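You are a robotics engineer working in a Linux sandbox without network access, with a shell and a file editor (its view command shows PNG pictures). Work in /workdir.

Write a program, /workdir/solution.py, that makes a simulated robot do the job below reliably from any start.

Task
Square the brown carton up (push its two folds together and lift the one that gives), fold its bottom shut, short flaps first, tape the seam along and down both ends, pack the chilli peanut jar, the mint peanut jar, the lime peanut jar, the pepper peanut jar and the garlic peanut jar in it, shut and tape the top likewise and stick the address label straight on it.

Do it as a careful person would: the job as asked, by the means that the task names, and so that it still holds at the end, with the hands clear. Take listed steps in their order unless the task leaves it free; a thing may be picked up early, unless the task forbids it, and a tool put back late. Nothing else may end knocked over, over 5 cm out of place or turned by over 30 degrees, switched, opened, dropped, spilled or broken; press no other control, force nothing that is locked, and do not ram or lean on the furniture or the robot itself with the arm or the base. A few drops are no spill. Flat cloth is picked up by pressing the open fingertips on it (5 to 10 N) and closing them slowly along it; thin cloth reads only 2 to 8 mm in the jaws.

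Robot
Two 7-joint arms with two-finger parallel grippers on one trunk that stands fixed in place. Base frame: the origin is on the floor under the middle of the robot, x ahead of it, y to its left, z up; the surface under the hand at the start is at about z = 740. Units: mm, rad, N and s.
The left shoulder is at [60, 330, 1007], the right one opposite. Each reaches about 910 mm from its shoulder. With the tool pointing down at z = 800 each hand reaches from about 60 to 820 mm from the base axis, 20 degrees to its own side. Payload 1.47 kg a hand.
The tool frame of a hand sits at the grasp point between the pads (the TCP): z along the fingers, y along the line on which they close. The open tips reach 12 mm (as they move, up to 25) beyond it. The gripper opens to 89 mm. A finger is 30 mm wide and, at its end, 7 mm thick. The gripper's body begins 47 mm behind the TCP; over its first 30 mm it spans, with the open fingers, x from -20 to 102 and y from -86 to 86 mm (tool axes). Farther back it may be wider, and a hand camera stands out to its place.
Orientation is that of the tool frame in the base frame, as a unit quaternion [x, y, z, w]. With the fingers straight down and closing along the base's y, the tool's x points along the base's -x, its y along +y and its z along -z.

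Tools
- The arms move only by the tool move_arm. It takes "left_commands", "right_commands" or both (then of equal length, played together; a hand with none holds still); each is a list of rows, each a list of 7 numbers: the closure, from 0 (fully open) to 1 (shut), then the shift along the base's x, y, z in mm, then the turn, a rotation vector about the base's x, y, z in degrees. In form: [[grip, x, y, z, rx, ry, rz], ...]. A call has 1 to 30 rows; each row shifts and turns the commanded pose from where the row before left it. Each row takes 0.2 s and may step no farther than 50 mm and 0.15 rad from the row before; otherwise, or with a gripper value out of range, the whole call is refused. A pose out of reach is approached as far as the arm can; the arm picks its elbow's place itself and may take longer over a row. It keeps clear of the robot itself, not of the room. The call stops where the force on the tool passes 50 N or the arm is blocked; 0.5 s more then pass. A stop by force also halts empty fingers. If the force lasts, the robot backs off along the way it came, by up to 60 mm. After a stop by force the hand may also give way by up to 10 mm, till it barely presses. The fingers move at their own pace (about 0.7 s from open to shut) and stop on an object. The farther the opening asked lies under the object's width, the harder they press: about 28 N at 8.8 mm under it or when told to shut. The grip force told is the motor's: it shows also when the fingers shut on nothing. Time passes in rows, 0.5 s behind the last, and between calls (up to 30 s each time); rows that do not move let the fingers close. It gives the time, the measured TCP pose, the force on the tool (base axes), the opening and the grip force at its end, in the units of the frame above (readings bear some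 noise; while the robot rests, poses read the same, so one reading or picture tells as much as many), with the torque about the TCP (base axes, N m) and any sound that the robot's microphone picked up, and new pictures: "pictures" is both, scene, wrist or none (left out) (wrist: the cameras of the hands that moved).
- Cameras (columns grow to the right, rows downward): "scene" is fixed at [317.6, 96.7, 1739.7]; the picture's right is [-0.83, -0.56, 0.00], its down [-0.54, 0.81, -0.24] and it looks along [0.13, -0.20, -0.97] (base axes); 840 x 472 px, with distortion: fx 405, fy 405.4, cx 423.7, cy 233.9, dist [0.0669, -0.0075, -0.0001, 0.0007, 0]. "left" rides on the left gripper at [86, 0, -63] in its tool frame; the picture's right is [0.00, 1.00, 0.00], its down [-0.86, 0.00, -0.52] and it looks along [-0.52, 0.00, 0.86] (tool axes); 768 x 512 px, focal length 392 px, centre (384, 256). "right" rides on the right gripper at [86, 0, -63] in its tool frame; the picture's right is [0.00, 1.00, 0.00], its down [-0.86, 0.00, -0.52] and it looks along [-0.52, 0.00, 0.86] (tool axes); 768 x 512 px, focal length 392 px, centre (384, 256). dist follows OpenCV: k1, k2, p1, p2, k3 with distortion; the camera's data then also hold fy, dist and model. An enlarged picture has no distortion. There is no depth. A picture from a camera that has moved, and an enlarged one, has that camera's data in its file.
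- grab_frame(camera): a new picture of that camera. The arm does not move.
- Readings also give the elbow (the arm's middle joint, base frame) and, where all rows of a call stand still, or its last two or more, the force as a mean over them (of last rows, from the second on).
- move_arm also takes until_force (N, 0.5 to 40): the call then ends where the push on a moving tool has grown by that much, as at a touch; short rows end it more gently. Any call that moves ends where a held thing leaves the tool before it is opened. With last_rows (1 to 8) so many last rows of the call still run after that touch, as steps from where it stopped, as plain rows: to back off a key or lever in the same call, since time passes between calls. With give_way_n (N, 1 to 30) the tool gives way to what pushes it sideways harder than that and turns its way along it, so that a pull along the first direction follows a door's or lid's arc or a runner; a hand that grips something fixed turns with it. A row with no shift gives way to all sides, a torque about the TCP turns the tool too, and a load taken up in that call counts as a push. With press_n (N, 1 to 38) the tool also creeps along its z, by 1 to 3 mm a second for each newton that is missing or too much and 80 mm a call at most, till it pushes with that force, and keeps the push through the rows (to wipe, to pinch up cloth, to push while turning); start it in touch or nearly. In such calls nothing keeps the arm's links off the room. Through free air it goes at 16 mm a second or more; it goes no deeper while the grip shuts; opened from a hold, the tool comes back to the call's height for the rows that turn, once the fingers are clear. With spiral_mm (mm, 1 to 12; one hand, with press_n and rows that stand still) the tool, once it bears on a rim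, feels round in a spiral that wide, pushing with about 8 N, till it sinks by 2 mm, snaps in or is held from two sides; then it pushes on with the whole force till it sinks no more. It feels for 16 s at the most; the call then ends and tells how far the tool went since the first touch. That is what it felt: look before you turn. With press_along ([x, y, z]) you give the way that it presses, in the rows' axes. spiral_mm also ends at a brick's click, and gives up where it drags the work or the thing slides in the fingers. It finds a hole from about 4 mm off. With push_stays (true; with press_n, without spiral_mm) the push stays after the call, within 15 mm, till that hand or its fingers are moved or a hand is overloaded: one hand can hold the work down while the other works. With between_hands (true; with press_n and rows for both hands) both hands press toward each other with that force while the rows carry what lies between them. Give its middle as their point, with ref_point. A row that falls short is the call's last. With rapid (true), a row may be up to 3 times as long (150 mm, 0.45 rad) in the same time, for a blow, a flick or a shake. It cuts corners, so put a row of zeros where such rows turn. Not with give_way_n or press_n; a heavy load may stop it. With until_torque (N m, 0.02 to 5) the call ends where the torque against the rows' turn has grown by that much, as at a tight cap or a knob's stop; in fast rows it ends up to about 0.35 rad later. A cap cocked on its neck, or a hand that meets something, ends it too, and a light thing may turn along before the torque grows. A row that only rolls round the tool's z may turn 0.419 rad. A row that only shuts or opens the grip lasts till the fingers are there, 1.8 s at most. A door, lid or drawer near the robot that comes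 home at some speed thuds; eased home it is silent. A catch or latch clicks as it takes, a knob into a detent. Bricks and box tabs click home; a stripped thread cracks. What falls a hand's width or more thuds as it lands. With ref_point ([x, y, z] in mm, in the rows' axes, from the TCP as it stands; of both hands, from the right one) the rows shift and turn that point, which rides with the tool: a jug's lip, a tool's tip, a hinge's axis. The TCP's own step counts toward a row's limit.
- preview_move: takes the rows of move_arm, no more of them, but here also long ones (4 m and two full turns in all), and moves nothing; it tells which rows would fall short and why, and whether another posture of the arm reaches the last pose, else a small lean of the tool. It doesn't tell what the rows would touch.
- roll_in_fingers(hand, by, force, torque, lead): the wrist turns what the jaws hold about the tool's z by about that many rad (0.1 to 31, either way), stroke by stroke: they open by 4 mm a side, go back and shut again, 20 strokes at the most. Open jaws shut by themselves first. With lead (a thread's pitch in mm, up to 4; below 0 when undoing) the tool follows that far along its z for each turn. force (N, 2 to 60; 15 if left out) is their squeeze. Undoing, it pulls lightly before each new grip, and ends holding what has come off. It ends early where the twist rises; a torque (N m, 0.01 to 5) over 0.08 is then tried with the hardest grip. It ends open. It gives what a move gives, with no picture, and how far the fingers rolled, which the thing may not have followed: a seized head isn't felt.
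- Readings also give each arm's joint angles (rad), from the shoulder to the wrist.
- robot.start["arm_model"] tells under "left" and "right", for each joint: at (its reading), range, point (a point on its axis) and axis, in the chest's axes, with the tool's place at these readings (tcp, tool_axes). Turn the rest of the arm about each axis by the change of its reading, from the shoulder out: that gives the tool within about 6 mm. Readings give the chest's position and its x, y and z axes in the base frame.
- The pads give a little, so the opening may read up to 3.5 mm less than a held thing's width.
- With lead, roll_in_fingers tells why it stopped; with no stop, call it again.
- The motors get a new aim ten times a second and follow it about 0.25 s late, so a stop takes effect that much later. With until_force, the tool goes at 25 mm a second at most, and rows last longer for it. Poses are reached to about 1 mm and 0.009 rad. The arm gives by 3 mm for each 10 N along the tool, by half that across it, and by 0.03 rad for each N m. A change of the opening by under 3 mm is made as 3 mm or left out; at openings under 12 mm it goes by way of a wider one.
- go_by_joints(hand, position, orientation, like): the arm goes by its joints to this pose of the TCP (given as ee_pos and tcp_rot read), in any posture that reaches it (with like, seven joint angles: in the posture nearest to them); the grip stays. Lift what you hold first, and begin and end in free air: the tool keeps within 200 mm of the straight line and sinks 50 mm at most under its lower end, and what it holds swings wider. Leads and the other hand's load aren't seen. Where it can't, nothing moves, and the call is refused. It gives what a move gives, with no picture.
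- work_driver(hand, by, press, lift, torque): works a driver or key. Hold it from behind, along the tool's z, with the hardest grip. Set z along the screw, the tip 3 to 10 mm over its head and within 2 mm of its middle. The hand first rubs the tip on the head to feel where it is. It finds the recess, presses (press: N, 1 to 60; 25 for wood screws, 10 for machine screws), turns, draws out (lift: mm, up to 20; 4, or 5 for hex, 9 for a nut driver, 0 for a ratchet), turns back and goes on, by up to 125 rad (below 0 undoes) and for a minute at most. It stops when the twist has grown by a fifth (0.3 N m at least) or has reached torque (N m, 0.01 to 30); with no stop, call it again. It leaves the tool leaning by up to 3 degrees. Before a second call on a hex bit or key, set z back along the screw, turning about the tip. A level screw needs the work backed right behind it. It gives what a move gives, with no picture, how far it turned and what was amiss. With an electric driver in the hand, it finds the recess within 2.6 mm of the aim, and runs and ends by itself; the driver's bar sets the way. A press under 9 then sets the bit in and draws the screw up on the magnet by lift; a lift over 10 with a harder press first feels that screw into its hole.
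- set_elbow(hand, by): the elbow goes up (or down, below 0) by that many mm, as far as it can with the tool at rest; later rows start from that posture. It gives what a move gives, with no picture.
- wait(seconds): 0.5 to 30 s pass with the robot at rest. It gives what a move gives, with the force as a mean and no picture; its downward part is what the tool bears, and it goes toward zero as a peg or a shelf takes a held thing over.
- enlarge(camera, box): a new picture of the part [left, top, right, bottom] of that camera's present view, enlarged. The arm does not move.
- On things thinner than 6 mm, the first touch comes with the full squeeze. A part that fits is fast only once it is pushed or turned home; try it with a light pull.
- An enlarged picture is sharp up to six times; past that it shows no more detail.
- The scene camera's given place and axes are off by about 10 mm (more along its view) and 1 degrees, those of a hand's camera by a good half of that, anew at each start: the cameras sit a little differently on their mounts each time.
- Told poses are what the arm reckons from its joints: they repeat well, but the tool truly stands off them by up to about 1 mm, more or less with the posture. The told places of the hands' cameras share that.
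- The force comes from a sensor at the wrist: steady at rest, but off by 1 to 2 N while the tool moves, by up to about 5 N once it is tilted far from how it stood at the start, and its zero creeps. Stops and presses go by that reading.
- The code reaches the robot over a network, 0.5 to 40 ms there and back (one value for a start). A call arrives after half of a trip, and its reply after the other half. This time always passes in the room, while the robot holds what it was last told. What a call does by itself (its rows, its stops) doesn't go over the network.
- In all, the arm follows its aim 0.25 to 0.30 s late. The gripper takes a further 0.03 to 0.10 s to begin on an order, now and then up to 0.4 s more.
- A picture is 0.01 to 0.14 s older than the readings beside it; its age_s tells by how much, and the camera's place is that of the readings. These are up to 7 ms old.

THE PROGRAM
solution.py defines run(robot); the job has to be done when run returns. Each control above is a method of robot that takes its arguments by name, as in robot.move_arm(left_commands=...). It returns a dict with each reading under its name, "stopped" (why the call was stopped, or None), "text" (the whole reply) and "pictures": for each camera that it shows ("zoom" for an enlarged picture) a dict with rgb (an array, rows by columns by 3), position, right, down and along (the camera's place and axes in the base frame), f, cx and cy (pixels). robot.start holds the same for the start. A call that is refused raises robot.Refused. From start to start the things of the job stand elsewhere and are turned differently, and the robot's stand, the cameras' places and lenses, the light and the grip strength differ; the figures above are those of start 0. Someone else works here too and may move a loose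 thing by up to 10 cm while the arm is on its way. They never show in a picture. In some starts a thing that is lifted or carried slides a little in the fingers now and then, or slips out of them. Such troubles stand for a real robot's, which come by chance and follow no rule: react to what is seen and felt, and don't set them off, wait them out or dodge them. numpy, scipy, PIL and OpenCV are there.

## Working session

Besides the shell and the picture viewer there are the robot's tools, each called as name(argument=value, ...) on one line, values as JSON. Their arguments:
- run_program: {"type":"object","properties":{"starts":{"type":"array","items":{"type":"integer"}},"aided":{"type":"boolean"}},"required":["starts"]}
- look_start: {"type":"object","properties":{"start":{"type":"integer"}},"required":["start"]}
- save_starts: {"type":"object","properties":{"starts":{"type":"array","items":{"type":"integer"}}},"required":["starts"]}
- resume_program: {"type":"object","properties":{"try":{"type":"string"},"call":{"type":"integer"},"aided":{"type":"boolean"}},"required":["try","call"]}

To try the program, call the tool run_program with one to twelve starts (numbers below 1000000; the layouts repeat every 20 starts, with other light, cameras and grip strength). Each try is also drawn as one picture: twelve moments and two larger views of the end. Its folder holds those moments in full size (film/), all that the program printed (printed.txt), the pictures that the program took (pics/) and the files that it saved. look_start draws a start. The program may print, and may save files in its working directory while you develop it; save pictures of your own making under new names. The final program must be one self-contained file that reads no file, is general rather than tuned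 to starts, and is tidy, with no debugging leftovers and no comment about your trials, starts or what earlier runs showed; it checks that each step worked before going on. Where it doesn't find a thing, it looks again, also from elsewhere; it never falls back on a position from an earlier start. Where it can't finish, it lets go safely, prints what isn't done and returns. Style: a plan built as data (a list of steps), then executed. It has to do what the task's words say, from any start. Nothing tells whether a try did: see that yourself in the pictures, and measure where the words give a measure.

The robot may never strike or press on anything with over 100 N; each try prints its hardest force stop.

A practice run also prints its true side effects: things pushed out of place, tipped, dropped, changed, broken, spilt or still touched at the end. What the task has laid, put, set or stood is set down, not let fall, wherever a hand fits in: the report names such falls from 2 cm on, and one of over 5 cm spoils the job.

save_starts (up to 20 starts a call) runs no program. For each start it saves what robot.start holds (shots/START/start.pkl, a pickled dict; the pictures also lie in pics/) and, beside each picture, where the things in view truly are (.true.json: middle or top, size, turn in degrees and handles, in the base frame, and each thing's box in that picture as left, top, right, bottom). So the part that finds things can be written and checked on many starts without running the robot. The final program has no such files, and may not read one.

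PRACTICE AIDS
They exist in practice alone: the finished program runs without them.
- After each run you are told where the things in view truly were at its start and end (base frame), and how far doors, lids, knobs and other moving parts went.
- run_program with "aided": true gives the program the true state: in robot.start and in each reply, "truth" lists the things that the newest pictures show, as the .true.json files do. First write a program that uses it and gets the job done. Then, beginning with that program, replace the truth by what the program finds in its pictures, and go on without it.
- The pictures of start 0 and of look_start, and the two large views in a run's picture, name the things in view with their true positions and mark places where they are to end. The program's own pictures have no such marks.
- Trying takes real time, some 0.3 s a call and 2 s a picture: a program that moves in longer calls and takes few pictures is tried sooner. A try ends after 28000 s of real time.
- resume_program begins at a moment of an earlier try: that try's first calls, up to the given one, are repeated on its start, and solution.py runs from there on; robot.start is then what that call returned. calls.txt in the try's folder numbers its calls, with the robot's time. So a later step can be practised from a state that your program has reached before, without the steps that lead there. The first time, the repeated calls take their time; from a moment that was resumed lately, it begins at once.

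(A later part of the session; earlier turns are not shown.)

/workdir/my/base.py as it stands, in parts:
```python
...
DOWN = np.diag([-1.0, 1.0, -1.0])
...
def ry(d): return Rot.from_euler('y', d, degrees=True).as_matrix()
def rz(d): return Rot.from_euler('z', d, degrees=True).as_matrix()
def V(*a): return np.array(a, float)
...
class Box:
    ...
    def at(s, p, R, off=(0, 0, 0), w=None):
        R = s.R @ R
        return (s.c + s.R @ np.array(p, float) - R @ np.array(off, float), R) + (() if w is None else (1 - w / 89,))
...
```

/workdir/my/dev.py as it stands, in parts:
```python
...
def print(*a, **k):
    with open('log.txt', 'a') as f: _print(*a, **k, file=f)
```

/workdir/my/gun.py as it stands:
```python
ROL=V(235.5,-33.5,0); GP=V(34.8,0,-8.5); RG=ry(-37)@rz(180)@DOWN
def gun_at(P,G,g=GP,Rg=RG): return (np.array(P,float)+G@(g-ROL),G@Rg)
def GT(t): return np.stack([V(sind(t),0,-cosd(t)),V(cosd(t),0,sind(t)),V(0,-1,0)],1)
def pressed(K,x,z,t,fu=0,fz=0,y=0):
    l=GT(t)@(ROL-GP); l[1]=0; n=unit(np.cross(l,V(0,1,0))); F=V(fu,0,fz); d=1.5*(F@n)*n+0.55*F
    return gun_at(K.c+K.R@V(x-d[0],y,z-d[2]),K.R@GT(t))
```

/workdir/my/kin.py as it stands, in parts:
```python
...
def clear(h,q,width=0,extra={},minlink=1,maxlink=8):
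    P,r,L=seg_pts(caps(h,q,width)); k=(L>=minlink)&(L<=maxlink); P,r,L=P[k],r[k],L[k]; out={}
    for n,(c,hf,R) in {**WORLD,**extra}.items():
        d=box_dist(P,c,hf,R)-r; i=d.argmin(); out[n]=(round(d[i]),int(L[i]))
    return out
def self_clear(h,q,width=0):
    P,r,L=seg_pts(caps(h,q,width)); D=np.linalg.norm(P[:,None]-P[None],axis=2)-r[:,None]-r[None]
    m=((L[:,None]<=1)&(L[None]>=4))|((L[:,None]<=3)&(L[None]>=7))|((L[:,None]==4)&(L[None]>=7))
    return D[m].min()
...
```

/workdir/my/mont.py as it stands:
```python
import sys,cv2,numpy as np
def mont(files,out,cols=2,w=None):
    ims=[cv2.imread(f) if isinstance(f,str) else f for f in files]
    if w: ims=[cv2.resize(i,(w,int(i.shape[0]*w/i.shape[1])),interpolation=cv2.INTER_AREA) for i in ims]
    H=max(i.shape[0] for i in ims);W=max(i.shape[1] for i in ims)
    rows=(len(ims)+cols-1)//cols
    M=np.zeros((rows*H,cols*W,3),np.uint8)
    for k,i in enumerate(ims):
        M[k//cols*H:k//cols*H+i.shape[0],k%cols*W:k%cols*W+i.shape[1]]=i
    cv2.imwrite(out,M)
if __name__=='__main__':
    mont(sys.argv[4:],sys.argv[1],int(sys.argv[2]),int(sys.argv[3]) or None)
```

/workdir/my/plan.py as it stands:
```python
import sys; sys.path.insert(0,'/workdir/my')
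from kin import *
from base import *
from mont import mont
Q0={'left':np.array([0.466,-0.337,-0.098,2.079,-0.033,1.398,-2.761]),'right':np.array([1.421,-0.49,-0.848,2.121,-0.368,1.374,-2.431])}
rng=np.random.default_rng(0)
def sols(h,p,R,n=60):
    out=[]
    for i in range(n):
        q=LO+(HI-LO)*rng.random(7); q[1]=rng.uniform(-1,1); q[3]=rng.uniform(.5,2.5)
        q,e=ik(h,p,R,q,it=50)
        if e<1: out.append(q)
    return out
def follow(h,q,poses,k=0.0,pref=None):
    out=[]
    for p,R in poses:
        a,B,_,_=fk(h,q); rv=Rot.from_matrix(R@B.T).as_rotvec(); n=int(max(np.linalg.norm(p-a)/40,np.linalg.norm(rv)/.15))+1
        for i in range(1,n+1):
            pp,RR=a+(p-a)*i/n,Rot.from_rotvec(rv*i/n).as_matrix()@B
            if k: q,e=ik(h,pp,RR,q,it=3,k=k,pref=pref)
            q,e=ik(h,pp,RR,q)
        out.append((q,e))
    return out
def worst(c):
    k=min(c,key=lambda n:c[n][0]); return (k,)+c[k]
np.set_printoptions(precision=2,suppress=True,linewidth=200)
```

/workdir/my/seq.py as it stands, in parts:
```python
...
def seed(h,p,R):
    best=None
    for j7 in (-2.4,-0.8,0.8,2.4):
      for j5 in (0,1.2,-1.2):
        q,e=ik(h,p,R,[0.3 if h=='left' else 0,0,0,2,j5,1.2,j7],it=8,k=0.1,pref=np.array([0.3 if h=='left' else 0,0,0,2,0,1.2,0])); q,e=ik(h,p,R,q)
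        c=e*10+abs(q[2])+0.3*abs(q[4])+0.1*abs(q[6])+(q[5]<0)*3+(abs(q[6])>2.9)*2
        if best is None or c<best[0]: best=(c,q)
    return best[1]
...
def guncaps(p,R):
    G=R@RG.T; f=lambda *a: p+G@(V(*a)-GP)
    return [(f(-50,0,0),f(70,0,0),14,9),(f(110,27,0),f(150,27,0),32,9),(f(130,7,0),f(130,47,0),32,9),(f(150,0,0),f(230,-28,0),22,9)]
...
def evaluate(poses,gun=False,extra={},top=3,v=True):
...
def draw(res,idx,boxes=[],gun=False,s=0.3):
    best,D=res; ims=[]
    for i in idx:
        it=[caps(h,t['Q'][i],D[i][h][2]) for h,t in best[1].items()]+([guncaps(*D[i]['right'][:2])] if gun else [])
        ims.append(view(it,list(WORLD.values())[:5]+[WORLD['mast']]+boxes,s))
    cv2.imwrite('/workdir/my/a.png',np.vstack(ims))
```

run_program(starts=[15,3,8,12,1,6], aided=true)

```text
start 15: the program ran to its end; ended at 21 s after 15 calls; force stops 0; side effects: tape gun is still touched; picture: runs/039_start15/film.png
truly, at the start (base frame, mm): brown carton middle [475.0, -125.0, 742.0], turned -90.0 degrees; chilli peanut jar middle [373.0, 166.0, 788.0], turned -99.0 degrees; brown carton inside top [430.0, -125.0, 838.0], turned -90.0 degrees; mint peanut jar middle [419.0, 74.0, 788.0], turned -90.0 degrees; lime peanut jar middle [465.0, 166.0, 788.0], turned -81.0 degrees; pepper peanut jar middle [511.0, 74.0, 788.0], turned -99.0 degrees; garlic peanut jar middle [557.0, 166.0, 788.0], turned -90.0 degrees; address label middle [669.0, 85.0, 815.0], turned -90.0 degrees; brown carton left bottom flap middle [380.0, -105.0, 749.0], turned to 0.0 degrees (shut 90.0, open 0.0); brown carton front bottom flap middle [376.0, -125.0, 742.0], turned to 0.0 degrees (shut 90.0, open 0.0); brown carton left wall middle [475.0, -105.0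, 749.0], turned to 2.0 degrees (shut 90.0, open 0.0); jar board middle [465.0, 120.0, 745.0], turned -90.0 degrees; brown carton back bottom flap middle [376.0, -315.0, 752.0], turned to 0.0 degrees (shut 90.0, open 0.0); brown carton back wall middle [475.0, -315.0, 752.0], turned to 178.0 degrees (shut 90.0, open 0.0); brown carton left top flap middle [570.0, -105.0, 749.0], turned to 0.0 degrees (shut 90.0, open 0.0); brown carton front top flap middle [574.0, -125.0, 742.0], turned to 0.0 degrees (shut 90.0, open 0.0)
truly, at the end (base frame, mm): brown carton middle [475.0, -125.0, 742.0], turned -90.0 degrees; chilli peanut jar middle [373.0, 166.0, 788.0], turned -99.0 degrees; brown carton inside top [430.0, -125.0, 838.0], turned -90.0 degrees; mint peanut jar middle [419.0, 74.0, 788.0], turned -90.0 degrees; lime peanut jar middle [465.0, 166.0, 788.0], turned -81.0 degrees; pepper peanut jar middle [511.0, 74.0, 788.0], turned -99.0 degrees; garlic peanut jar middle [557.0, 166.0, 788.0], turned -90.0 degrees; address label middle [669.0, 85.0, 815.0], turned -90.0 degrees; red tape gun middle [509.0, -442.0, 1017.0], turned 13.0 degrees; brown carton back wall middle [475.0, -315.0, 752.0], turned to 178.0 degrees (shut 90.0, open 0.0); brown carton back bottom flap middle [376.0, -315.0, 752.0], turned to 0.0 degrees (shut 90.0, open 0.0); brown carton back top flap middle [574.0, -315.0, 752.0], turned to 0.0 degrees (shut 90.0, open 0.0); jar board middle [465.0, 120.0, 745.0], turned -90.0 degrees; brown carton front bottom flap middle [376.0, -125.0, 742.0], turned to 0.0 degrees (shut 90.0, open 0.0); brown carton left wall middle [475.0, -105.0, 749.0], turned to 2.0 degrees (shut 90.0, open 0.0); brown carton front top flap middle [574.0, -125.0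, 742.0], turned to 0.0 degrees (shut 90.0, open 0.0)
truly, parts that move: brown carton left bottom flap turns from 90 (shut) to 0 (open) degrees: 0 at the start, 0 to 0 on the way, 0 at the end; brown carton front bottom flap turns from 90 (shut) to 0 (open) degrees: 0 at the start, 0 to 0 on the way, 0 at the end; brown carton left wall turns from 90 (shut) to 0 (open) degrees: 2 at the start, 2 to 2 on the way, 2 at the end; brown carton back bottom flap turns from 90 (shut) to 0 (open) degrees: 0 at the start, 0 to 0 on the way, 0 at the end; brown carton back wall turns from 90 (shut) to 0 (open) degrees: 178 at the start, 178 to 178 on the way, 178 at the end; brown carton left top flap turns from 90 (shut) to 0 (open) degrees: 0 at the start, 0 to 0 on the way, 0 at the end; brown carton front top flap turns from 90 (shut) to 0 (open) degrees: 0 at the start, 0 to 0 on the way, 0 at the end; brown carton back top flap turns from 90 (shut) to 0 (open) degrees: 0 at the start, 0 to 0 on the way, 0 at the end

start 3: the program ran to its end; ended at 21 s after 15 calls; force stops 0; side effects: tape gun is still touched; picture: runs/039_start3/film.png
truly, at the start (base frame, mm): brown carton middle [448.0, -147.0, 742.0], turned -100.0 degrees; chilli peanut jar middle [373.0, 166.0, 788.0], turned -99.0 degrees; brown carton inside top [404.0, -139.0, 838.0], turned -100.0 degrees; mint peanut jar middle [419.0, 74.0, 788.0], turned -90.0 degrees; lime peanut jar middle [465.0, 166.0, 788.0], turned -81.0 degrees; pepper peanut jar middle [511.0, 74.0, 788.0], turned -99.0 degrees; garlic peanut jar middle [557.0, 166.0, 788.0], turned -90.0 degrees; address label middle [683.0, 87.0, 815.0], turned -87.0 degrees; brown carton left bottom flap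 middle [358.0, -110.0, 749.0], turned to 0.0 degrees (shut 90.0, open 0.0); brown carton left wall middle [452.0, -127.0, 749.0], turned to 2.0 degrees (shut 90.0, open 0.0); brown carton front bottom flap middle [351.0, -129.0, 742.0], turned to 0.0 degrees (shut 90.0, open 0.0); brown carton left top flap middle [545.0, -144.0, 749.0], turned to 0.0 degrees (shut 90.0, open 0.0); brown carton front top flap middle [545.0, -164.0, 742.0], turned to 0.0 degrees (shut 90.0, open 0.0); brown carton back bottom flap middle [317.0, -316.0, 752.0], turned to 0.0 degrees (shut 90.0, open 0.0); jar board middle [465.0, 120.0, 745.0], turned -90.0 degrees; brown carton back wall middle [414.0, -333.0, 752.0], turned to 178.0 degrees (shut 90.0, open 0.0)
truly, at the end (base frame, mm): brown carton middle [448.0, -147.0, 742.0], turned -100.0 degrees; chilli peanut jar middle [373.0, 166.0, 788.0], turned -99.0 degrees; brown carton inside top [404.0, -139.0, 838.0], turned -100.0 degrees; mint peanut jar middle [419.0, 74.0, 788.0], turned -90.0 degrees; lime peanut jar middle [465.0, 166.0, 788.0], turned -81.0 degrees; pepper peanut jar middle [511.0, 74.0, 788.0], turned -99.0 degrees; garlic peanut jar middle [557.0, 166.0, 788.0], turned -90.0 degrees; address label middle [683.0, 87.0, 815.0], turned -87.0 degrees; red tape gun middle [499.0, -439.0, 1004.0], turned 14.0 degrees; brown carton back top flap middle [511.0, -351.0, 752.0], turned to 0.0 degrees (shut 90.0, open 0.0); brown carton back wall middle [414.0, -333.0, 752.0], turned to 178.0 degrees (shut 90.0, open 0.0); brown carton back bottom flap middle [317.0, -316.0, 752.0], turned to 0.0 degrees (shut 90.0, open 0.0); brown carton front top flap middle [545.0, -164.0, 742.0], turned to 0.0 degrees (shut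 90.0, open 0.0); jar board middle [465.0, 120.0, 745.0], turned -90.0 degrees; brown carton left top flap middle [545.0, -144.0, 749.0], turned to 0.0 degrees (shut 90.0, open 0.0); brown carton left wall middle [452.0, -127.0, 749.0], turned to 2.0 degrees (shut 90.0, open 0.0)
truly, parts that move: brown carton left bottom flap turns from 90 (shut) to 0 (open) degrees: 0 at the start, 0 to 0 on the way, 0 at the end; brown carton left wall turns from 90 (shut) to 0 (open) degrees: 2 at the start, 2 to 2 on the way, 2 at the end; brown carton front bottom flap turns from 90 (shut) to 0 (open) degrees: 0 at the start, 0 to 0 on the way, 0 at the end; brown carton left top flap turns from 90 (shut) to 0 (open) degrees: 0 at the start, 0 to 0 on the way, 0 at the end; brown carton front top flap turns from 90 (shut) to 0 (open) degrees: 0 at the start, 0 to 0 on the way, 0 at the end; brown carton back bottom flap turns from 90 (shut) to 0 (open) degrees: 0 at the start, 0 to 0 on the way, 0 at the end; brown carton back wall turns from 90 (shut) to 0 (open) degrees: 178 at the start, 178 to 178 on the way, 178 at the end; brown carton back top flap turns from 90 (shut) to 0 (open) degrees: 0 at the start, 0 to 0 on the way, 0 at the end

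start 8: the program ran to its end; ended at 20 s after 15 calls; force stops 0; side effects: tape gun is still touched; picture: runs/039_start8/film.png
truly, at the start (base frame, mm): brown carton middle [444.0, -131.0, 742.0], turned -84.0 degrees; chilli peanut jar middle [347.0, 170.0, 788.0], turned -102.0 degrees; brown carton inside top [399.0, -135.0, 838.0], turned -84.0 degrees; mint peanut jar middle [389.0, 76.0, 788.0], turned -93.0 degrees; lime peanut jar middle [439.0, 166.0, 788.0], turned -84.0 degrees; pepper peanut jar middle [481.0, 72.0, 788.0], turned -102.0 degrees; garlic peanut jar middle [531.0, 162.0, 788.0], turned -93.0 degrees; address label middle [673.0, 81.0, 815.0], turned -96.0 degrees; brown carton left wall middle [442.0, -111.0, 749.0], turned to 2.0 degrees (shut 90.0, open 0.0); brown carton left bottom flap middle [347.0, -120.0, 749.0], turned to 0.0 degrees (shut 90.0, open 0.0); brown carton left top flap middle [536.0, -102.0, 749.0], turned to 0.0 degrees (shut 90.0, open 0.0); brown carton front bottom flap middle [345.0, -141.0, 742.0], turned to 0.0 degrees (shut 90.0, open 0.0); brown carton front top flap middle [542.0, -122.0, 742.0], turned to 0.0 degrees (shut 90.0, open 0.0); brown carton back wall middle [462.0, -320.0, 752.0], turned to 178.0 degrees (shut 90.0, open 0.0); brown carton back bottom flap middle [364.0, -330.0, 752.0], turned to 0.0 degrees (shut 90.0, open 0.0); brown carton back top flap middle [561.0, -310.0, 752.0], turned to 0.0 degrees (shut 90.0, open 0.0)
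truly, at the end (base frame, mm): brown carton middle [444.0, -131.0, 742.0], turned -84.0 degrees; chilli peanut jar middle [347.0, 170.0, 788.0], turned -102.0 degrees; brown carton inside top [399.0, -135.0, 838.0], turned -84.0 degrees; mint peanut jar middle [389.0, 76.0, 788.0], turned -93.0 degrees; lime peanut jar middle [439.0, 166.0, 788.0], turned -84.0 degrees; pepper peanut jar middle [481.0, 72.0, 788.0], turned -102.0 degrees; garlic peanut jar middle [531.0, 162.0, 788.0], turned -93.0 degrees; address label middle [673.0, 81.0, 815.0], turned -96.0 degrees; red tape gun middle [500.0, -422.0, 1023.0], turned 14.0 degrees; brown carton back wall middle [462.0, -320.0, 752.0], turned to 178.0 degrees (shut 90.0, open 0.0); brown carton back bottom flap middle [364.0, -330.0, 752.0], turned to 0.0 degrees (shut 90.0, open 0.0); brown carton back top flap middle [561.0, -310.0, 752.0], turned to 0.0 degrees (shut 90.0, open 0.0); jar board middle [437.0, 120.0, 745.0], turned -93.0 degrees; brown carton front bottom flap middle [345.0, -141.0, 742.0], turned to 0.0 degrees (shut 90.0, open 0.0); brown carton left wall middle [442.0, -111.0, 749.0], turned to 2.0 degrees (shut 90.0, open 0.0); brown carton front top flap middle [542.0, -122.0, 742.0], turned to 0.0 degrees (shut 90.0, open 0.0)
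truly, parts that move: brown carton left wall turns from 90 (shut) to 0 (open) degrees: 2 at the start, 2 to 2 on the way, 2 at the end; brown carton left bottom flap turns from 90 (shut) to 0 (open) degrees: 0 at the start, 0 to 0 on the way, 0 at the end; brown carton left top flap turns from 90 (shut) to 0 (open) degrees: 0 at the start, 0 to 0 on the way, 0 at the end; brown carton front bottom flap turns from 90 (shut) to 0 (open) degrees: 0 at the start, 0 to 0 on the way, 0 at the end; brown carton front top flap turns from 90 (shut) to 0 (open) degrees: 0 at the start, 0 to 0 on the way, 0 at the end; brown carton back wall turns from 90 (shut) to 0 (open) degrees: 178 at the start, 178 to 178 on the way, 178 at the end; brown carton back bottom flap turns from 90 (shut) to 0 (open) degrees: 0 at the start, 0 to 0 on the way, 0 at the end; brown carton back top flap turns from 90 (shut) to 0 (open) degrees: 0 at the start, 0 to 0 on the way, 0 at the end

start 12: the program ran to its end; ended at 20 s after 15 calls; force stops 0; side effects: tape gun is still touched; picture: runs/039_start12/film.png
truly, at the start (base frame, mm): brown carton middle [493.0, -118.0, 742.0], turned -90.0 degrees; chilli peanut jar middle [362.0, 178.0, 788.0], turned -101.0 degrees; brown carton inside top [448.0, -118.0, 838.0], turned -90.0 degrees; mint peanut jar middle [404.0, 84.0, 788.0], turned -92.0 degrees; lime peanut jar middle [454.0, 174.0, 788.0], turned -83.0 degrees; pepper peanut jar middle [496.0, 80.0, 788.0], turned -101.0 degrees; garlic peanut jar middle [546.0, 170.0, 788.0], turned -92.0 degrees; address label middle [699.0, 108.0, 815.0], turned -58.0 degrees; brown carton left bottom flap middle [398.0, -98.0, 749.0], turned to 0.0 degrees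 (shut 90.0, open 0.0); brown carton front bottom flap middle [394.0, -118.0, 742.0], turned to 0.0 degrees (shut 90.0, open 0.0); brown carton left wall middle [493.0, -98.0, 749.0], turned to 2.0 degrees (shut 90.0, open 0.0); brown carton back bottom flap middle [394.0, -308.0, 752.0], turned to 0.0 degrees (shut 90.0, open 0.0); brown carton back wall middle [493.0, -308.0, 752.0], turned to 178.0 degrees (shut 90.0, open 0.0); brown carton left top flap middle [588.0, -98.0, 749.0], turned to 0.0 degrees (shut 90.0, open 0.0); brown carton front top flap middle [591.0, -118.0, 742.0], turned to 0.0 degrees (shut 90.0, open 0.0); brown carton back top flap middle [591.0, -308.0, 752.0], turned to 0.0 degrees (shut 90.0, open 0.0)
truly, at the end (base frame, mm): brown carton middle [493.0, -118.0, 742.0], turned -90.0 degrees; chilli peanut jar middle [362.0, 178.0, 788.0], turned -101.0 degrees; brown carton inside top [448.0, -118.0, 838.0], turned -90.0 degrees; mint peanut jar middle [404.0, 84.0, 788.0], turned -92.0 degrees; lime peanut jar middle [454.0, 174.0, 788.0], turned -83.0 degrees; pepper peanut jar middle [496.0, 80.0, 788.0], turned -101.0 degrees; garlic peanut jar middle [546.0, 170.0, 788.0], turned -92.0 degrees; address label middle [699.0, 108.0, 815.0], turned -58.0 degrees; red tape gun middle [483.0, -429.0, 1011.0], turned 13.0 degrees; brown carton back bottom flap middle [394.0, -308.0, 752.0], turned to 0.0 degrees (shut 90.0, open 0.0); brown carton back wall middle [493.0, -308.0, 752.0], turned to 178.0 degrees (shut 90.0, open 0.0); brown carton right top flap middle [587.0, -328.0, 745.0], turned to -0.0 degrees (shut 90.0, open 0.0); brown carton back top flap middle [591.0, -308.0, 752.0], turned to 0.0 degrees (shut 90.0, open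 0.0); jar board middle [452.0, 128.0, 745.0], turned -92.0 degrees; brown carton front bottom flap middle [394.0, -118.0, 742.0], turned to 0.0 degrees (shut 90.0, open 0.0); brown carton left bottom flap middle [398.0, -98.0, 749.0], turned to 0.0 degrees (shut 90.0, open 0.0)
truly, parts that move: brown carton left bottom flap turns from 90 (shut) to 0 (open) degrees: 0 at the start, 0 to 0 on the way, 0 at the end; brown carton front bottom flap turns from 90 (shut) to 0 (open) degrees: 0 at the start, 0 to 0 on the way, 0 at the end; brown carton left wall turns from 90 (shut) to 0 (open) degrees: 2 at the start, 2 to 2 on the way, 2 at the end; brown carton back bottom flap turns from 90 (shut) to 0 (open) degrees: 0 at the start, 0 to 0 on the way, 0 at the end; brown carton back wall turns from 90 (shut) to 0 (open) degrees: 178 at the start, 178 to 178 on the way, 178 at the end; brown carton left top flap turns from 90 (shut) to 0 (open) degrees: 0 at the start, 0 to 0 on the way, 0 at the end; brown carton front top flap turns from 90 (shut) to 0 (open) degrees: 0 at the start, 0 to 0 on the way, 0 at the end; brown carton back top flap turns from 90 (shut) to 0 (open) degrees: 0 at the start, 0 to 0 on the way, 0 at the end

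start 1: the program ran to its end; ended at 20 s after 15 calls; force stops 0; side effects: tape gun is still touched; picture: runs/039_start1/film.png
truly, at the start (base frame, mm): brown carton middle [506.0, -117.0, 742.0], turned -86.0 degrees; chilli peanut jar middle [387.0, 189.0, 788.0], turned -108.0 degrees; brown carton inside top [462.0, -119.0, 838.0], turned -86.0 degrees; mint peanut jar middle [418.0, 91.0, 788.0], turned -99.0 degrees; lime peanut jar middle [478.0, 175.0, 788.0], turned -90.0 degrees; pepper peanut jar middle [509.0, 77.0, 788.0], turned -108.0 degrees; garlic peanut jar middle [569.0, 161.0, 788.0], turned -99.0 degrees; address label middle [690.0, 71.0, 815.0], turned -91.0 degrees; brown carton left bottom flap middle [410.0, -103.0, 749.0], turned to 0.0 degrees (shut 90.0, open 0.0); brown carton front bottom flap middle [408.0, -123.0, 742.0], turned to 0.0 degrees (shut 90.0, open 0.0); brown carton left wall middle [505.0, -97.0, 749.0], turned to 2.0 degrees (shut 90.0, open 0.0); brown carton left top flap middle [600.0, -90.0, 749.0], turned to 0.0 degrees (shut 90.0, open 0.0); brown carton back bottom flap middle [420.0, -312.0, 752.0], turned to 0.0 degrees (shut 90.0, open 0.0); brown carton front top flap middle [605.0, -110.0, 742.0], turned to 0.0 degrees (shut 90.0, open 0.0); brown carton back wall middle [519.0, -306.0, 752.0], turned to 178.0 degrees (shut 90.0, open 0.0); brown carton back top flap middle [617.0, -300.0, 752.0], turned to 0.0 degrees (shut 90.0, open 0.0)
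truly, at the end (base frame, mm): brown carton middle [506.0, -117.0, 742.0], turned -86.0 degrees; chilli peanut jar middle [387.0, 189.0, 788.0], turned -108.0 degrees; brown carton inside top [462.0, -119.0, 838.0], turned -86.0 degrees; mint peanut jar middle [418.0, 91.0, 788.0], turned -99.0 degrees; lime peanut jar middle [478.0, 175.0, 788.0], turned -90.0 degrees; pepper peanut jar middle [509.0, 77.0, 788.0], turned -108.0 degrees; garlic peanut jar middle [569.0, 161.0, 788.0], turned -99.0 degrees; address label middle [690.0, 71.0, 815.0], turned -91.0 degrees; red tape gun middle [483.0, -442.0, 1011.0], turned 13.0 degrees; brown carton back bottom flap middle [420.0, -312.0, 752.0], turned to 0.0 degrees (shut 90.0, open 0.0); brown carton back wall middle [519.0, -306.0, 752.0], turned to 178.0 degrees (shut 90.0, open 0.0); brown carton right top flap middle [615.0, -320.0, 745.0], turned to -0.0 degrees (shut 90.0, open 0.0); brown carton back top flap middle [617.0, -300.0, 752.0], turned to 0.0 degrees (shut 90.0, open 0.0); jar board middle [471.0, 129.0, 745.0], turned -99.0 degrees; brown carton front bottom flap middle [408.0, -123.0, 742.0], turned to 0.0 degrees (shut 90.0, open 0.0); brown carton left bottom flap middle [410.0, -103.0, 749.0], turned to 0.0 degrees (shut 90.0, open 0.0)
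truly, parts that move: brown carton left bottom flap turns from 90 (shut) to 0 (open) degrees: 0 at the start, 0 to 0 on the way, 0 at the end; brown carton front bottom flap turns from 90 (shut) to 0 (open) degrees: 0 at the start, 0 to 0 on the way, 0 at the end; brown carton left wall turns from 90 (shut) to 0 (open) degrees: 2 at the start, 2 to 2 on the way, 2 at the end; brown carton left top flap turns from 90 (shut) to 0 (open) degrees: 0 at the start, 0 to 0 on the way, 0 at the end; brown carton back bottom flap turns from 90 (shut) to 0 (open) degrees: 0 at the start, 0 to 0 on the way, 0 at the end; brown carton front top flap turns from 90 (shut) to 0 (open) degrees: 0 at the start, 0 to 0 on the way, 0 at the end; brown carton back wall turns from 90 (shut) to 0 (open) degrees: 178 at the start, 178 to 178 on the way, 178 at the end; brown carton back top flap turns from 90 (shut) to 0 (open) degrees: 0 at the start, 0 to 0 on the way, 0 at the end

start 6: the program ran to its end; ended at 6 s after 4 calls; force stops 0; side effects: none; picture: runs/039_start6/film.png
truly, at the start (base frame, mm): brown carton middle [448.0, -125.0, 742.0], turned -79.0 degrees; chilli peanut jar middle [353.0, 171.0, 788.0], turned -101.0 degrees; brown carton inside top [404.0, -133.0, 838.0], turned -79.0 degrees; mint peanut jar middle [395.0, 77.0, 788.0], turned -92.0 degrees; lime peanut jar middle [445.0, 168.0, 788.0], turned -83.0 degrees; pepper peanut jar middle [487.0, 74.0, 788.0], turned -101.0 degrees; garlic peanut jar middle [537.0, 164.0, 788.0], turned -92.0 degrees; address label middle [691.0, 98.0, 815.0], turned -87.0 degrees; jar board middle [443.0, 122.0, 745.0], turned -92.0 degrees; brown carton left bottom flap middle [351.0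, -123.0, 749.0], turned to 0.0 degrees (shut 90.0, open 0.0); brown carton front bottom flap middle [351.0, -144.0, 742.0], turned to 0.0 degrees (shut 90.0, open 0.0); brown carton left wall middle [444.0, -105.0, 749.0], turned to 2.0 degrees (shut 90.0, open 0.0); brown carton left top flap middle [538.0, -88.0, 749.0], turned to 0.0 degrees (shut 90.0, open 0.0); brown carton front top flap middle [545.0, -107.0, 742.0], turned to 0.0 degrees (shut 90.0, open 0.0); brown carton back bottom flap middle [386.0, -330.0, 752.0], turned to 0.0 degrees (shut 90.0, open 0.0); brown carton back wall middle [484.0, -312.0, 752.0], turned to 178.0 degrees (shut 90.0, open 0.0)
truly, at the end (base frame, mm): brown carton middle [448.0, -125.0, 742.0], turned -79.0 degrees; chilli peanut jar middle [353.0, 171.0, 788.0], turned -101.0 degrees; brown carton inside top [404.0, -133.0, 838.0], turned -79.0 degrees; mint peanut jar middle [395.0, 77.0, 788.0], turned -92.0 degrees; lime peanut jar middle [445.0, 168.0, 788.0], turned -83.0 degrees; pepper peanut jar middle [487.0, 74.0, 788.0], turned -101.0 degrees; garlic peanut jar middle [537.0, 164.0, 788.0], turned -92.0 degrees; address label middle [691.0, 98.0, 815.0], turned -87.0 degrees; red tape gun middle [469.0, -525.0, 769.0], turned 15.0 degrees; brown carton right bottom flap middle [394.0, -349.0, 745.0], turned to -0.0 degrees (shut 90.0, open 0.0); brown carton back bottom flap middle [386.0, -330.0, 752.0], turned to 0.0 degrees (shut 90.0, open 0.0); brown carton right wall middle [487.0, -332.0, 745.0], turned to 2.0 degrees (shut 90.0, open 0.0); brown carton back wall middle [484.0, -312.0, 752.0], turned to 178.0 degrees (shut 90.0, open 0.0); napkin middle [457.0, -829.0, 755.0], its own corners [[482.0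, -804.0, 740.0], [526.0, -864.0, 759.0], [471.0, -960.0, 741.0], [345.0, -739.0, 741.0]], 38% lying open; jar board middle [443.0, 122.0, 745.0], turned -92.0 degrees; brown carton back top flap middle [581.0, -293.0, 752.0], turned to 0.0 degrees (shut 90.0, open 0.0)
truly, parts that move: brown carton left bottom flap turns from 90 (shut) to 0 (open) degrees: 0 at the start, 0 to 0 on the way, 0 at the end; brown carton front bottom flap turns from 90 (shut) to 0 (open) degrees: 0 at the start, 0 to 0 on the way, 0 at the end; brown carton left wall turns from 90 (shut) to 0 (open) degrees: 2 at the start, 2 to 2 on the way, 2 at the end; brown carton left top flap turns from 90 (shut) to 0 (open) degrees: 0 at the start, 0 to 0 on the way, 0 at the end; brown carton front top flap turns from 90 (shut) to 0 (open) degrees: 0 at the start, 0 to 0 on the way, 0 at the end; brown carton back bottom flap turns from 90 (shut) to 0 (open) degrees: 0 at the start, 0 to 0 on the way, 0 at the end; brown carton back wall turns from 90 (shut) to 0 (open) degrees: 178 at the start, 178 to 178 on the way, 178 at the end; brown carton back top flap turns from 90 (shut) to 0 (open) degrees: 0 at the start, 0 to 0 on the way, 0 at the end
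```

```bash
cd /workdir; for s in 15 3 8 12 1 6; do echo == $s; grep -v "^   carton" runs/039_start$s/log.txt | sed 's/^ *|//' | cut -c1-150 | awk 'NR==1||NR>3' | grep -v "^ *$" | grep -v "^ *Bb\|^ *Ft\|^ *Bw\|^ *Bt\|^ *Rb\|^ *Rt" | head -14; grep -o "gun \[.*" runs/039_start$s/log.txt | head -1; done; python3 my/mont.py my/a.png 3 512 $(ls runs/039_start15/pics/*right.png | sed -n '2p;3p;4p') $(ls runs/039_start8/pics/*right.png | sed -n '2p;3p;8p')
```

```text
== 15
above r p[ 456.1 -551.5  785.7] F[-0.3 -0.3 -0.1] T[ 4. -4.  2.] w52.8
   alpha 24.0 g [45.1  0.7  1.4] twist 0.2 force 27.7
15 r p[ 456.1 -551.6  785. ] F[ 0.  -0.4 -3.5] T[-7. 15.  1.] w21.9
   alpha 28.5 g [44.3 -0.4 -0.3] twist -0.4 force 27.5
40 r p[ 456.5 -552.1  810.1] F[-0.3 -0.5 -3.4] T[-6. 16.  1.] w21.9
   alpha 37.4 g [41.2  0.1 -2.7] twist 0.4 force 27.8
100 r p[ 456.4 -552.   869.4] F[-0.1 -0.5 -4.2] T[-3. 29.  3.] w21.9
   alpha 37.5 g [41.3 -0.9 -3. ] twist -0.3 force 28.2
rolled r p[ 457.  -452.  1000.2] F[ 0.9 -0.2 -2.1] T[-33.  44.  14.] w21.9
   alpha 37.7 g [40.7 -0.8 -2.5] twist -0.6 force 27.7
gun [505.0, -535.0, 769.0] yaw 0.0 tilt 0 h [[411.0, -552.0, 769.0]]
== 3
above r p[ 444.2 -547.7  785.8] F[-0.3 -0.6 -0.2] T[ 9. -4.  5.] w52.9
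   alpha 23.9 g [44.5  1.1  1.1] twist 0.7 force 25.6
15 r p[ 443.8 -548.8  785.1] F[-0.1 -0.5 -3.2] T[-3.  8.  2.] w22.1
   alpha 29.0 g [43.1  0.7 -0.2] twist 0.2 force 25.8
40 r p[ 443.9 -548.7  809.5] F[-0.3 -0.6 -3.6] T[ 5. 20.  4.] w22.1
   alpha 36.9 g [40.7 -0.2 -2.5] twist -0.1 force 25.7
100 r p[ 443.9 -548.8  869.6] F[ 0.3 -0.2 -4.1] T[ 3. 37.  0.] w22.1
   alpha 37.3 g [41.  -0.3 -2.9] twist -0.2 force 25.9
rolled r p[ 444.4 -448.5 1000.4] F[-1.  -0.6 -4.2] T[ -2.  31. -14.] w22.1
   alpha 37.7 g [40.5 -0.2 -3. ] twist -0.2 force 25.7
gun [496.0, -543.0, 769.0] yaw -14.0 tilt 0 h [[401.0, -537.0, 769.0]]
== 8
above r p[ 452.1 -531.7  785.3] F[-0.2 -0.3 -0.1] T[ 4. -3.  3.] w53.2
   alpha 24.1 g [45.2 -0.7  0.5] twist -0.6 force 28.3
15 r p[ 452.1 -531.5  784.4] F[-0.1 -0.4 -4.1] T[-8. 18.  1.] w22.0
   alpha 28.7 g [44.6 -0.8 -0.8] twist -0.1 force 28.0
40 r p[ 452.  -531.6  809.6] F[-0.7 -0.6 -3.7] T[-4. 11.  3.] w22.0
   alpha 37.2 g [42.  -0.4 -3. ] twist 0.3 force 27.6
100 r p[ 452.  -531.9  869.5] F[-0.2 -0.3 -4.1] T[-8. 26.  2.] w22.0
   alpha 37.5 g [42.3 -0.7 -3.7] twist 0.2 force 28.3
rolled r p[ 452.1 -431.7  999.8] F[-0.4 -1.9 -5.5] T[10. 21.  7.] w22.0
   alpha 37.8 g [42.  -1.1 -2.4] twist -0.4 force 27.8
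gun [498.0, -509.0, 769.0] yaw 7.0 tilt 0 h [[407.0, -537.0, 769.0]]
== 12
above r p[ 430.3 -538.2  784.4] F[-0.1  0.   0.1] T[ 1. -1.  1.] w53.2
   alpha 24.0 g [44.6  0.2  0.7] twist 0.7 force 21.1
15 r p[ 429.7 -538.6  785. ] F[ 0.1 -0.3 -3.5] T[-11.  11.  -3.] w22.0
   alpha 28.8 g [43.2 -1.  -0.3] twist 0.1 force 21.6
40 r p[ 429.9 -538.7  809.3] F[-0.2  0.1 -3.8] T[-9. 25. -1.] w22.0
   alpha 36.7 g [42.  -0.5 -3.4] twist -0.2 force 20.6
100 r p[ 429.2 -538.6  868.8] F[ 0.   0.1 -4.2] T[-6. 31.  1.] w22.0
   alpha 36.8 g [41.2 -0.4 -3.1] twist -0.2 force 20.6
rolled r p[ 430.2 -438.1  999.4] F[ 0.1  0.  -4.3] T[-15.  22.  -3.] w22.0
   alpha 37.2 g [41.1 -0.4 -2.7] twist 0.0 force 20.6
gun [480.0, -526.0, 769.0] yaw -6.0 tilt 0 h [[385.0, -533.0, 769.0]]
== 1
above r p[ 429.1 -551.   785. ] F[ 0.   0.2 -0.1] T[-3. -1. -1.] w53.6
   alpha 24.0 g [44.4 -0.4  0.5] twist -0.0 force 19.9
15 r p[ 429.3 -551.1  784.6] F[ 0.   0.4 -3.3] T[-13.   9.   2.] w22.1
   alpha 28.8 g [42.8 -0.6 -0.7] twist -0.0 force 19.6
40 r p[ 429.4 -551.2  809.4] F[-0.2  0.2 -3.3] T[-13.  15.  -1.] w22.1
   alpha 36.7 g [41.5 -1.  -3.4] twist -0.2 force 19.8
100 r p[ 428.8 -550.8  869.3] F[ 0.   0.2 -4.2] T[-7. 31. -1.] w22.1
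   alpha 37.0 g [40.9 -0.8 -3.6] twist -0.2 force 20.4
rolled r p[ 429.6 -451.   999.6] F[-1.   0.5 -4. ] T[ -8.  31. -16.] w22.1
   alpha 36.8 g [41.6 -1.  -2.8] twist -0.5 force 19.7
gun [479.0, -539.0, 769.0] yaw -6.0 tilt 0 h [[385.0, -546.0, 769.0]]
== 6
   [3 move_arm] right hand out of reach, approached as far as the arm can: row 7 (row 7: joint 7 at its end (1 is at the shoulder); short by 8.0 mm an
gun [469.0, -525.0, 769.0] yaw 15.0 tilt 0 h [[383.0, -566.0, 769.0]]
```

View /workdir/my/a.png

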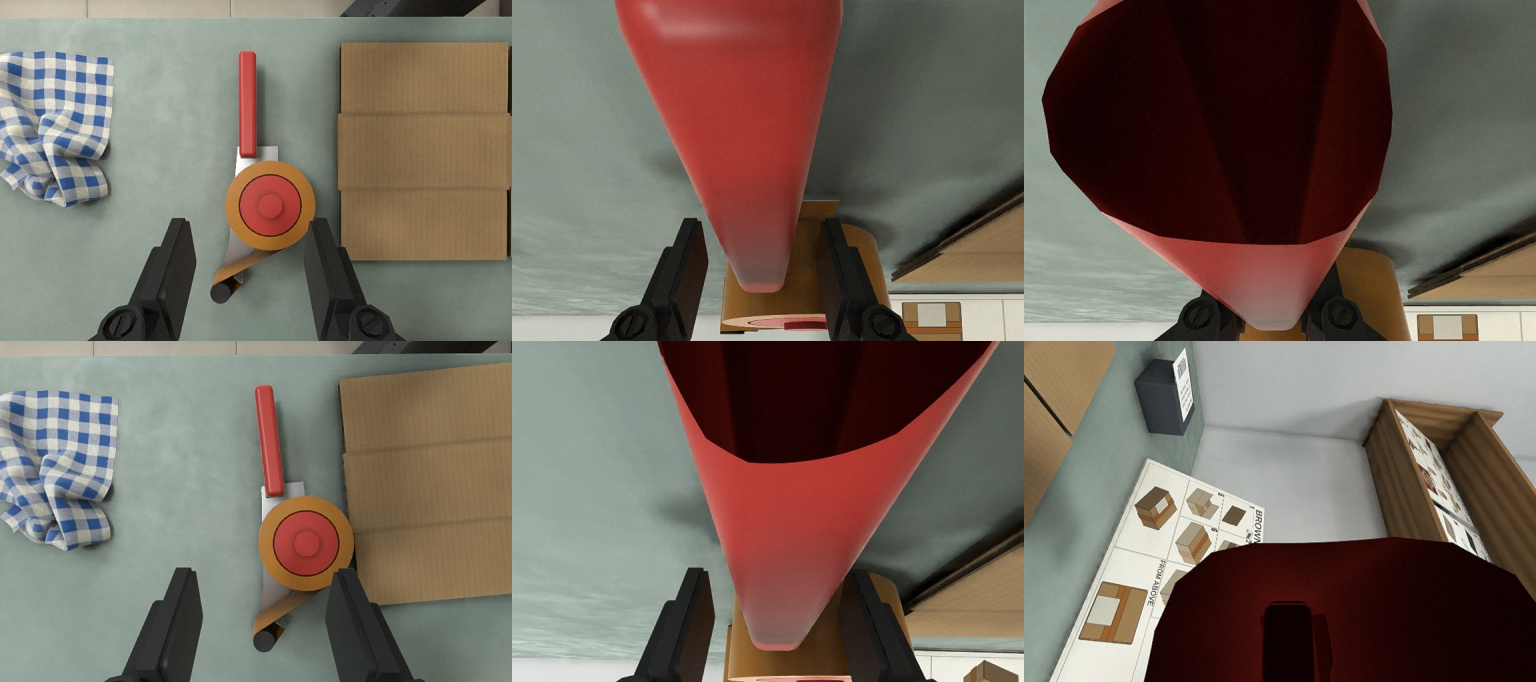

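```bash
cd /workdir; sed -i 's/^ROL=.*/ROL=V(235.5,-33.5,0); GP=V(41.3,-0.3,-3); RG=ry(-37.3)@DOWN/' my/gun.py; cat > my/t8.py <<'EOF'
from seq import *
import json
for s in (15,6):
    S=[json.loads(l) for l in open(f'/workdir/runs/039_start{s}/states.jsonl')]; print([x['right_joint angles'] for x in S if 'right_elbow' in x][1:3], [x['right_elbow'] for x in S if 'right_elbow' in x][1])
for H,yaw in (((411,-552),0),((383,-566),15),((360,-640),20),((401,-537),-14)):
    G=rz(yaw); p=V(*H,769)+G@V(45,0,1); R=G@ry(-24)@DOWN
    print(H,yaw)
    q=seed('right',p,R); out=[]
    for q in sols('right',p,R,300):
        if q[6]<0 and q[5]>0:
            F=fk('right',q)[3]; e=F[2][0]@PT[3]+F[2][1]
            out.append((round(q[6],2),q,np.round(e),round(self_clear('right',q)),worst(clear('right',q,50,maxlink=6))))
    out.sort(key=lambda t:t[2][1]); 
    for o in out[::max(1,len(out)//7)]: print('  ',*o[1:])
EOF
cd my; python3 t8.py
```

```text
[[0.974, -1.648, -1.63, 2.461, -1.794, 1.192, -2.82], [0.976, -1.653, -1.676, 2.454, -1.831, 1.168, -2.819]] [-61.1, -601.0, 981.0]
[[1.147, -1.89, -1.229, 2.353, -1.576, 1.77, -3.056]] [-12.0, -609.0, 932.0]
(411, -552) 0
   [ 1.   -1.5  -1.71  2.45 -1.77  1.03 -2.79] [ -56. -604. 1021.] 84 ('table', 136, 5)
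   [ 0.98 -1.64 -1.68  2.45 -1.83  1.16 -2.82] [ -60. -601.  981.] 85 ('table', 136, 5)
   [-2.19  1.85  1.51  2.47 -1.91  1.35 -2.87] [ -59. -589.  922.] 85 ('trunk', 98, 3)
   [ 0.94 -2.   -1.61  2.48 -1.97  1.48 -2.92] [ -53. -575.  882.] 85 ('trunk', 57, 3)
   [ 1.2  -0.82 -1.98  2.44 -1.47  0.39 -2.75] [  22. -561. 1191.] 84 ('table', 136, 5)
   [ 1.33 -0.64 -2.12  2.45 -1.31  0.21 -2.82] [  56. -533. 1225.] 85 ('table', 136, 5)
   [ 1.49 -0.51 -2.27  2.49 -1.05  0.06 -3.  ] [  86. -505. 1247.] 86 ('table', 136, 5)
   [ 1.51 -0.49 -2.29  2.5  -0.99  0.04 -3.05] [  90. -500. 1250.] 86 ('table', 136, 5)
(383, -566) 15
(360, -640) 20
(401, -537) -14
   [-2.17  1.5   1.44  2.52 -1.89  1.1  -2.46] [ -61. -601. 1022.] 83 ('table', 136, 5)
   [-2.16  1.42  1.43  2.52 -1.87  1.03 -2.44] [ -57. -601. 1043.] 83 ('table', 136, 5)
   [-2.12  1.23  1.39  2.51 -1.81  0.86 -2.4 ] [ -42. -595. 1095.] 83 ('table', 136, 5)
   [ 0.94 -1.8  -1.65  2.54 -2.    1.36 -2.56] [ -66. -590.  936.] 84 ('trunk', 110, 3)
   [-2.05  0.99  1.31  2.49 -1.74  0.63 -2.34] [ -12. -577. 1157.] 83 ('table', 136, 5)
   [ 0.92 -2.   -1.63  2.56 -2.08  1.53 -2.63] [ -60. -572.  882.] 84 ('trunk', 55, 3)
   [ 0.92 -2.01 -1.63  2.56 -2.09  1.54 -2.63] [ -59. -571.  878.] 84 ('trunk', 51, 3)
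   [-2.23  2.05  1.51  2.56 -2.1   1.57 -2.65] [ -57. -566.  868.] 84 ('trunk', 40, 3)
   [ 1.25 -0.68 -2.01  2.48 -1.64  0.33 -2.29] [  41. -536. 1221.] 84 ('table', 136, 5)
```

```bash
cd /workdir; cat > my/t8.py <<'EOF'
from seq import *
for H,yaw in (((411,-552),0),((383,-566),15),((360,-640),20),((401,-537),-15),((480,-500),-20),((330,-480),-15),((480,-620),-15)):
    G=rz(yaw); p=V(*H,769)+G@V(45,0,1); R=G@ry(-24)@DOWN
    print(H,yaw)
    for like in ([-0.6,0,0,2.4,0,0.6,2.6],[0.2,0,0,2.4,-1,0.6,2.2],[1,-1.2,-1.7,2.4,-1.7,0.8,-2.6]):
        q,e=ik('right',p,R,like,it=200); F=fk('right',q)[3]; el=F[2][0]@PT[3]+F[2][1]
        print('   ',q,round(e),np.round(el),round(self_clear('right',q)))
EOF
cd my; python3 t8.py
```

```text
(411, -552) 0
    [-0.8   0.26  0.35  2.48  1.16  0.11  1.53] 0 [ 159. -406. 1277.] 87
    [-1.29  0.33  0.79  2.56  0.59 -0.02  1.98] 0 [ 131. -446. 1272.] 92
    [ 1.05 -1.24 -1.79  2.44 -1.67  0.79 -2.75] 0 [ -36. -598. 1092.] 84
(383, -566) 15
    [-0.68  0.2   0.11  2.51  1.12  0.32  1.25] 0 [ 149. -394. 1284.] 85
    [-0.57  0.2   0.    2.51  1.14  0.34  1.23] 0 [ 152. -390. 1284.] 85
    [ 2.15 -0.49 -3.02  2.12 -2.38 -0.48 -1.82] 0 [ 166. -479. 1242.] 85
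(360, -640) 20
    [-0.8   0.27  0.01  2.39  0.93  0.48  1.16] 0 [ 150. -422. 1275.] 84
    [-0.34  0.31 -0.46  2.37  1.09  0.58  1.06] 0 [ 178. -396. 1272.] 84
    [ 1.82 -0.66 -2.71  1.86 -2.87 -0.59 -1.55] 0 [ 135. -536. 1209.] 88
(401, -537) -15
    [-1.14  0.29  0.71  2.61  0.75 -0.15  2.15] 0 [ 143. -427. 1276.] 94
    [-1.14  0.27  0.54  2.67 -0.08 -0.15  2.84] 0 [ 136. -429. 1277.] 90
    [ 1.03 -1.19 -1.77  2.5  -1.8   0.83 -2.36] 0 [ -38. -593. 1106.] 83
(480, -500) -20
    [-0.42  0.34  0.07  2.48  0.17 -0.1   2.96] 0 [ 196. -387. 1265.] 88
    [-0.41  0.34  0.07  2.48  0.26 -0.1   2.88] 0 [ 197. -385. 1265.] 89
    [ 1.36 -1.21 -1.78  2.33 -1.82  0.92 -2.11] 0 [  53. -612. 1101.] 84
(330, -480) -15
    [ 1.32 -0.27 -1.71  2.93  0.67 -0.31  2.27] 0 [  90. -424. 1288.] 73
    [-1.77  0.15  1.22  2.97  0.04 -0.28  2.78] 0 [  96. -400. 1294.] 21
    [ 0.77 -1.14 -1.71  2.8  -1.89  0.81 -2.29] 0 [ -97. -554. 1124.] 84
(480, -620) -15
    [-0.78  0.46  0.23  2.24  0.49  0.06  2.33] 0 [ 194. -445. 1246.] 95
    [-0.92  0.48  0.33  2.26  0.15  0.04  2.6 ] 0 [ 181. -462. 1245.] 92
    [ 1.28 -1.27 -1.82  2.12 -1.67  0.84 -2.56] 0 [  27. -616. 1082.] 84
```

```bash
cd /workdir; sed -i "s/    G=R@RG.T; f=lambda/    G=R@RG.T; f=lambda/" my/seq.py; cat > my/t5.py <<'EOF'
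from seq import *
def tape(c,yaw,h1,h2,draws=None):
    K=Box(c,yaw)
    G=lambda x,z,t,y=0: gun_at(K.c+K.R@V(x,y,z),K.R@GT(t))+(22,)
    def Lh(u,v,az,lean,spin,w=0): return K.at((u,v,5),rz(az)@ry(lean)@rz(spin)@DOWN,(0,0,24))+(w,)
    A=Lh(*h1); B=Lh(*h2)
    P=[(A,G(150,-65,-38)),(A,G(124,5,-35)),(A,G(112,15,0)),(A,G(30,17,0)),(B,G(30,17,0)),(B,G(-118,17,30)),(B,G(-124,0,72)),(B,G(-124,-60,75)),(B,G(-130,-60,33)),(B,G(-165,20,25))]
    r=evaluate([dict(left=a,right=b) for a,b in P],gun=True,extra={'box':(K.c-V(0,0,100),(118,98,100),K.R)})
    if draws and r: draw(r,draws,[(K.c-V(0,0,100),(118,98,100),K.R)],True)
if __name__=='__main__':
  for yaw in (-35,-45):
    for c in ((500,-120),(530,-120),(515,-150)):
      for z in (933.5,838):
        print(yaw,c,z,end=' '); tape(c+(z,),yaw,(-60,0,180,20,-90),(-40,70,90,35,180))
EOF
cd my; python3 t5.py
```

```text
-35 (500, -120) 933.5 left unreachable
-35 (500, -120) 838 left unreachable
-35 (530, -120) 933.5 left unreachable
-35 (530, -120) 838 left unreachable
-35 (515, -150) 933.5 left unreachable
-35 (515, -150) 838 left unreachable
-45 (500, -120) 933.5 left unreachable
-45 (500, -120) 838 left unreachable
-45 (530, -120) 933.5 left unreachable
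-45 (530, -120) 838 left unreachable
-45 (515, -150) 933.5 left unreachable
-45 (515, -150) 838 left unreachable
```

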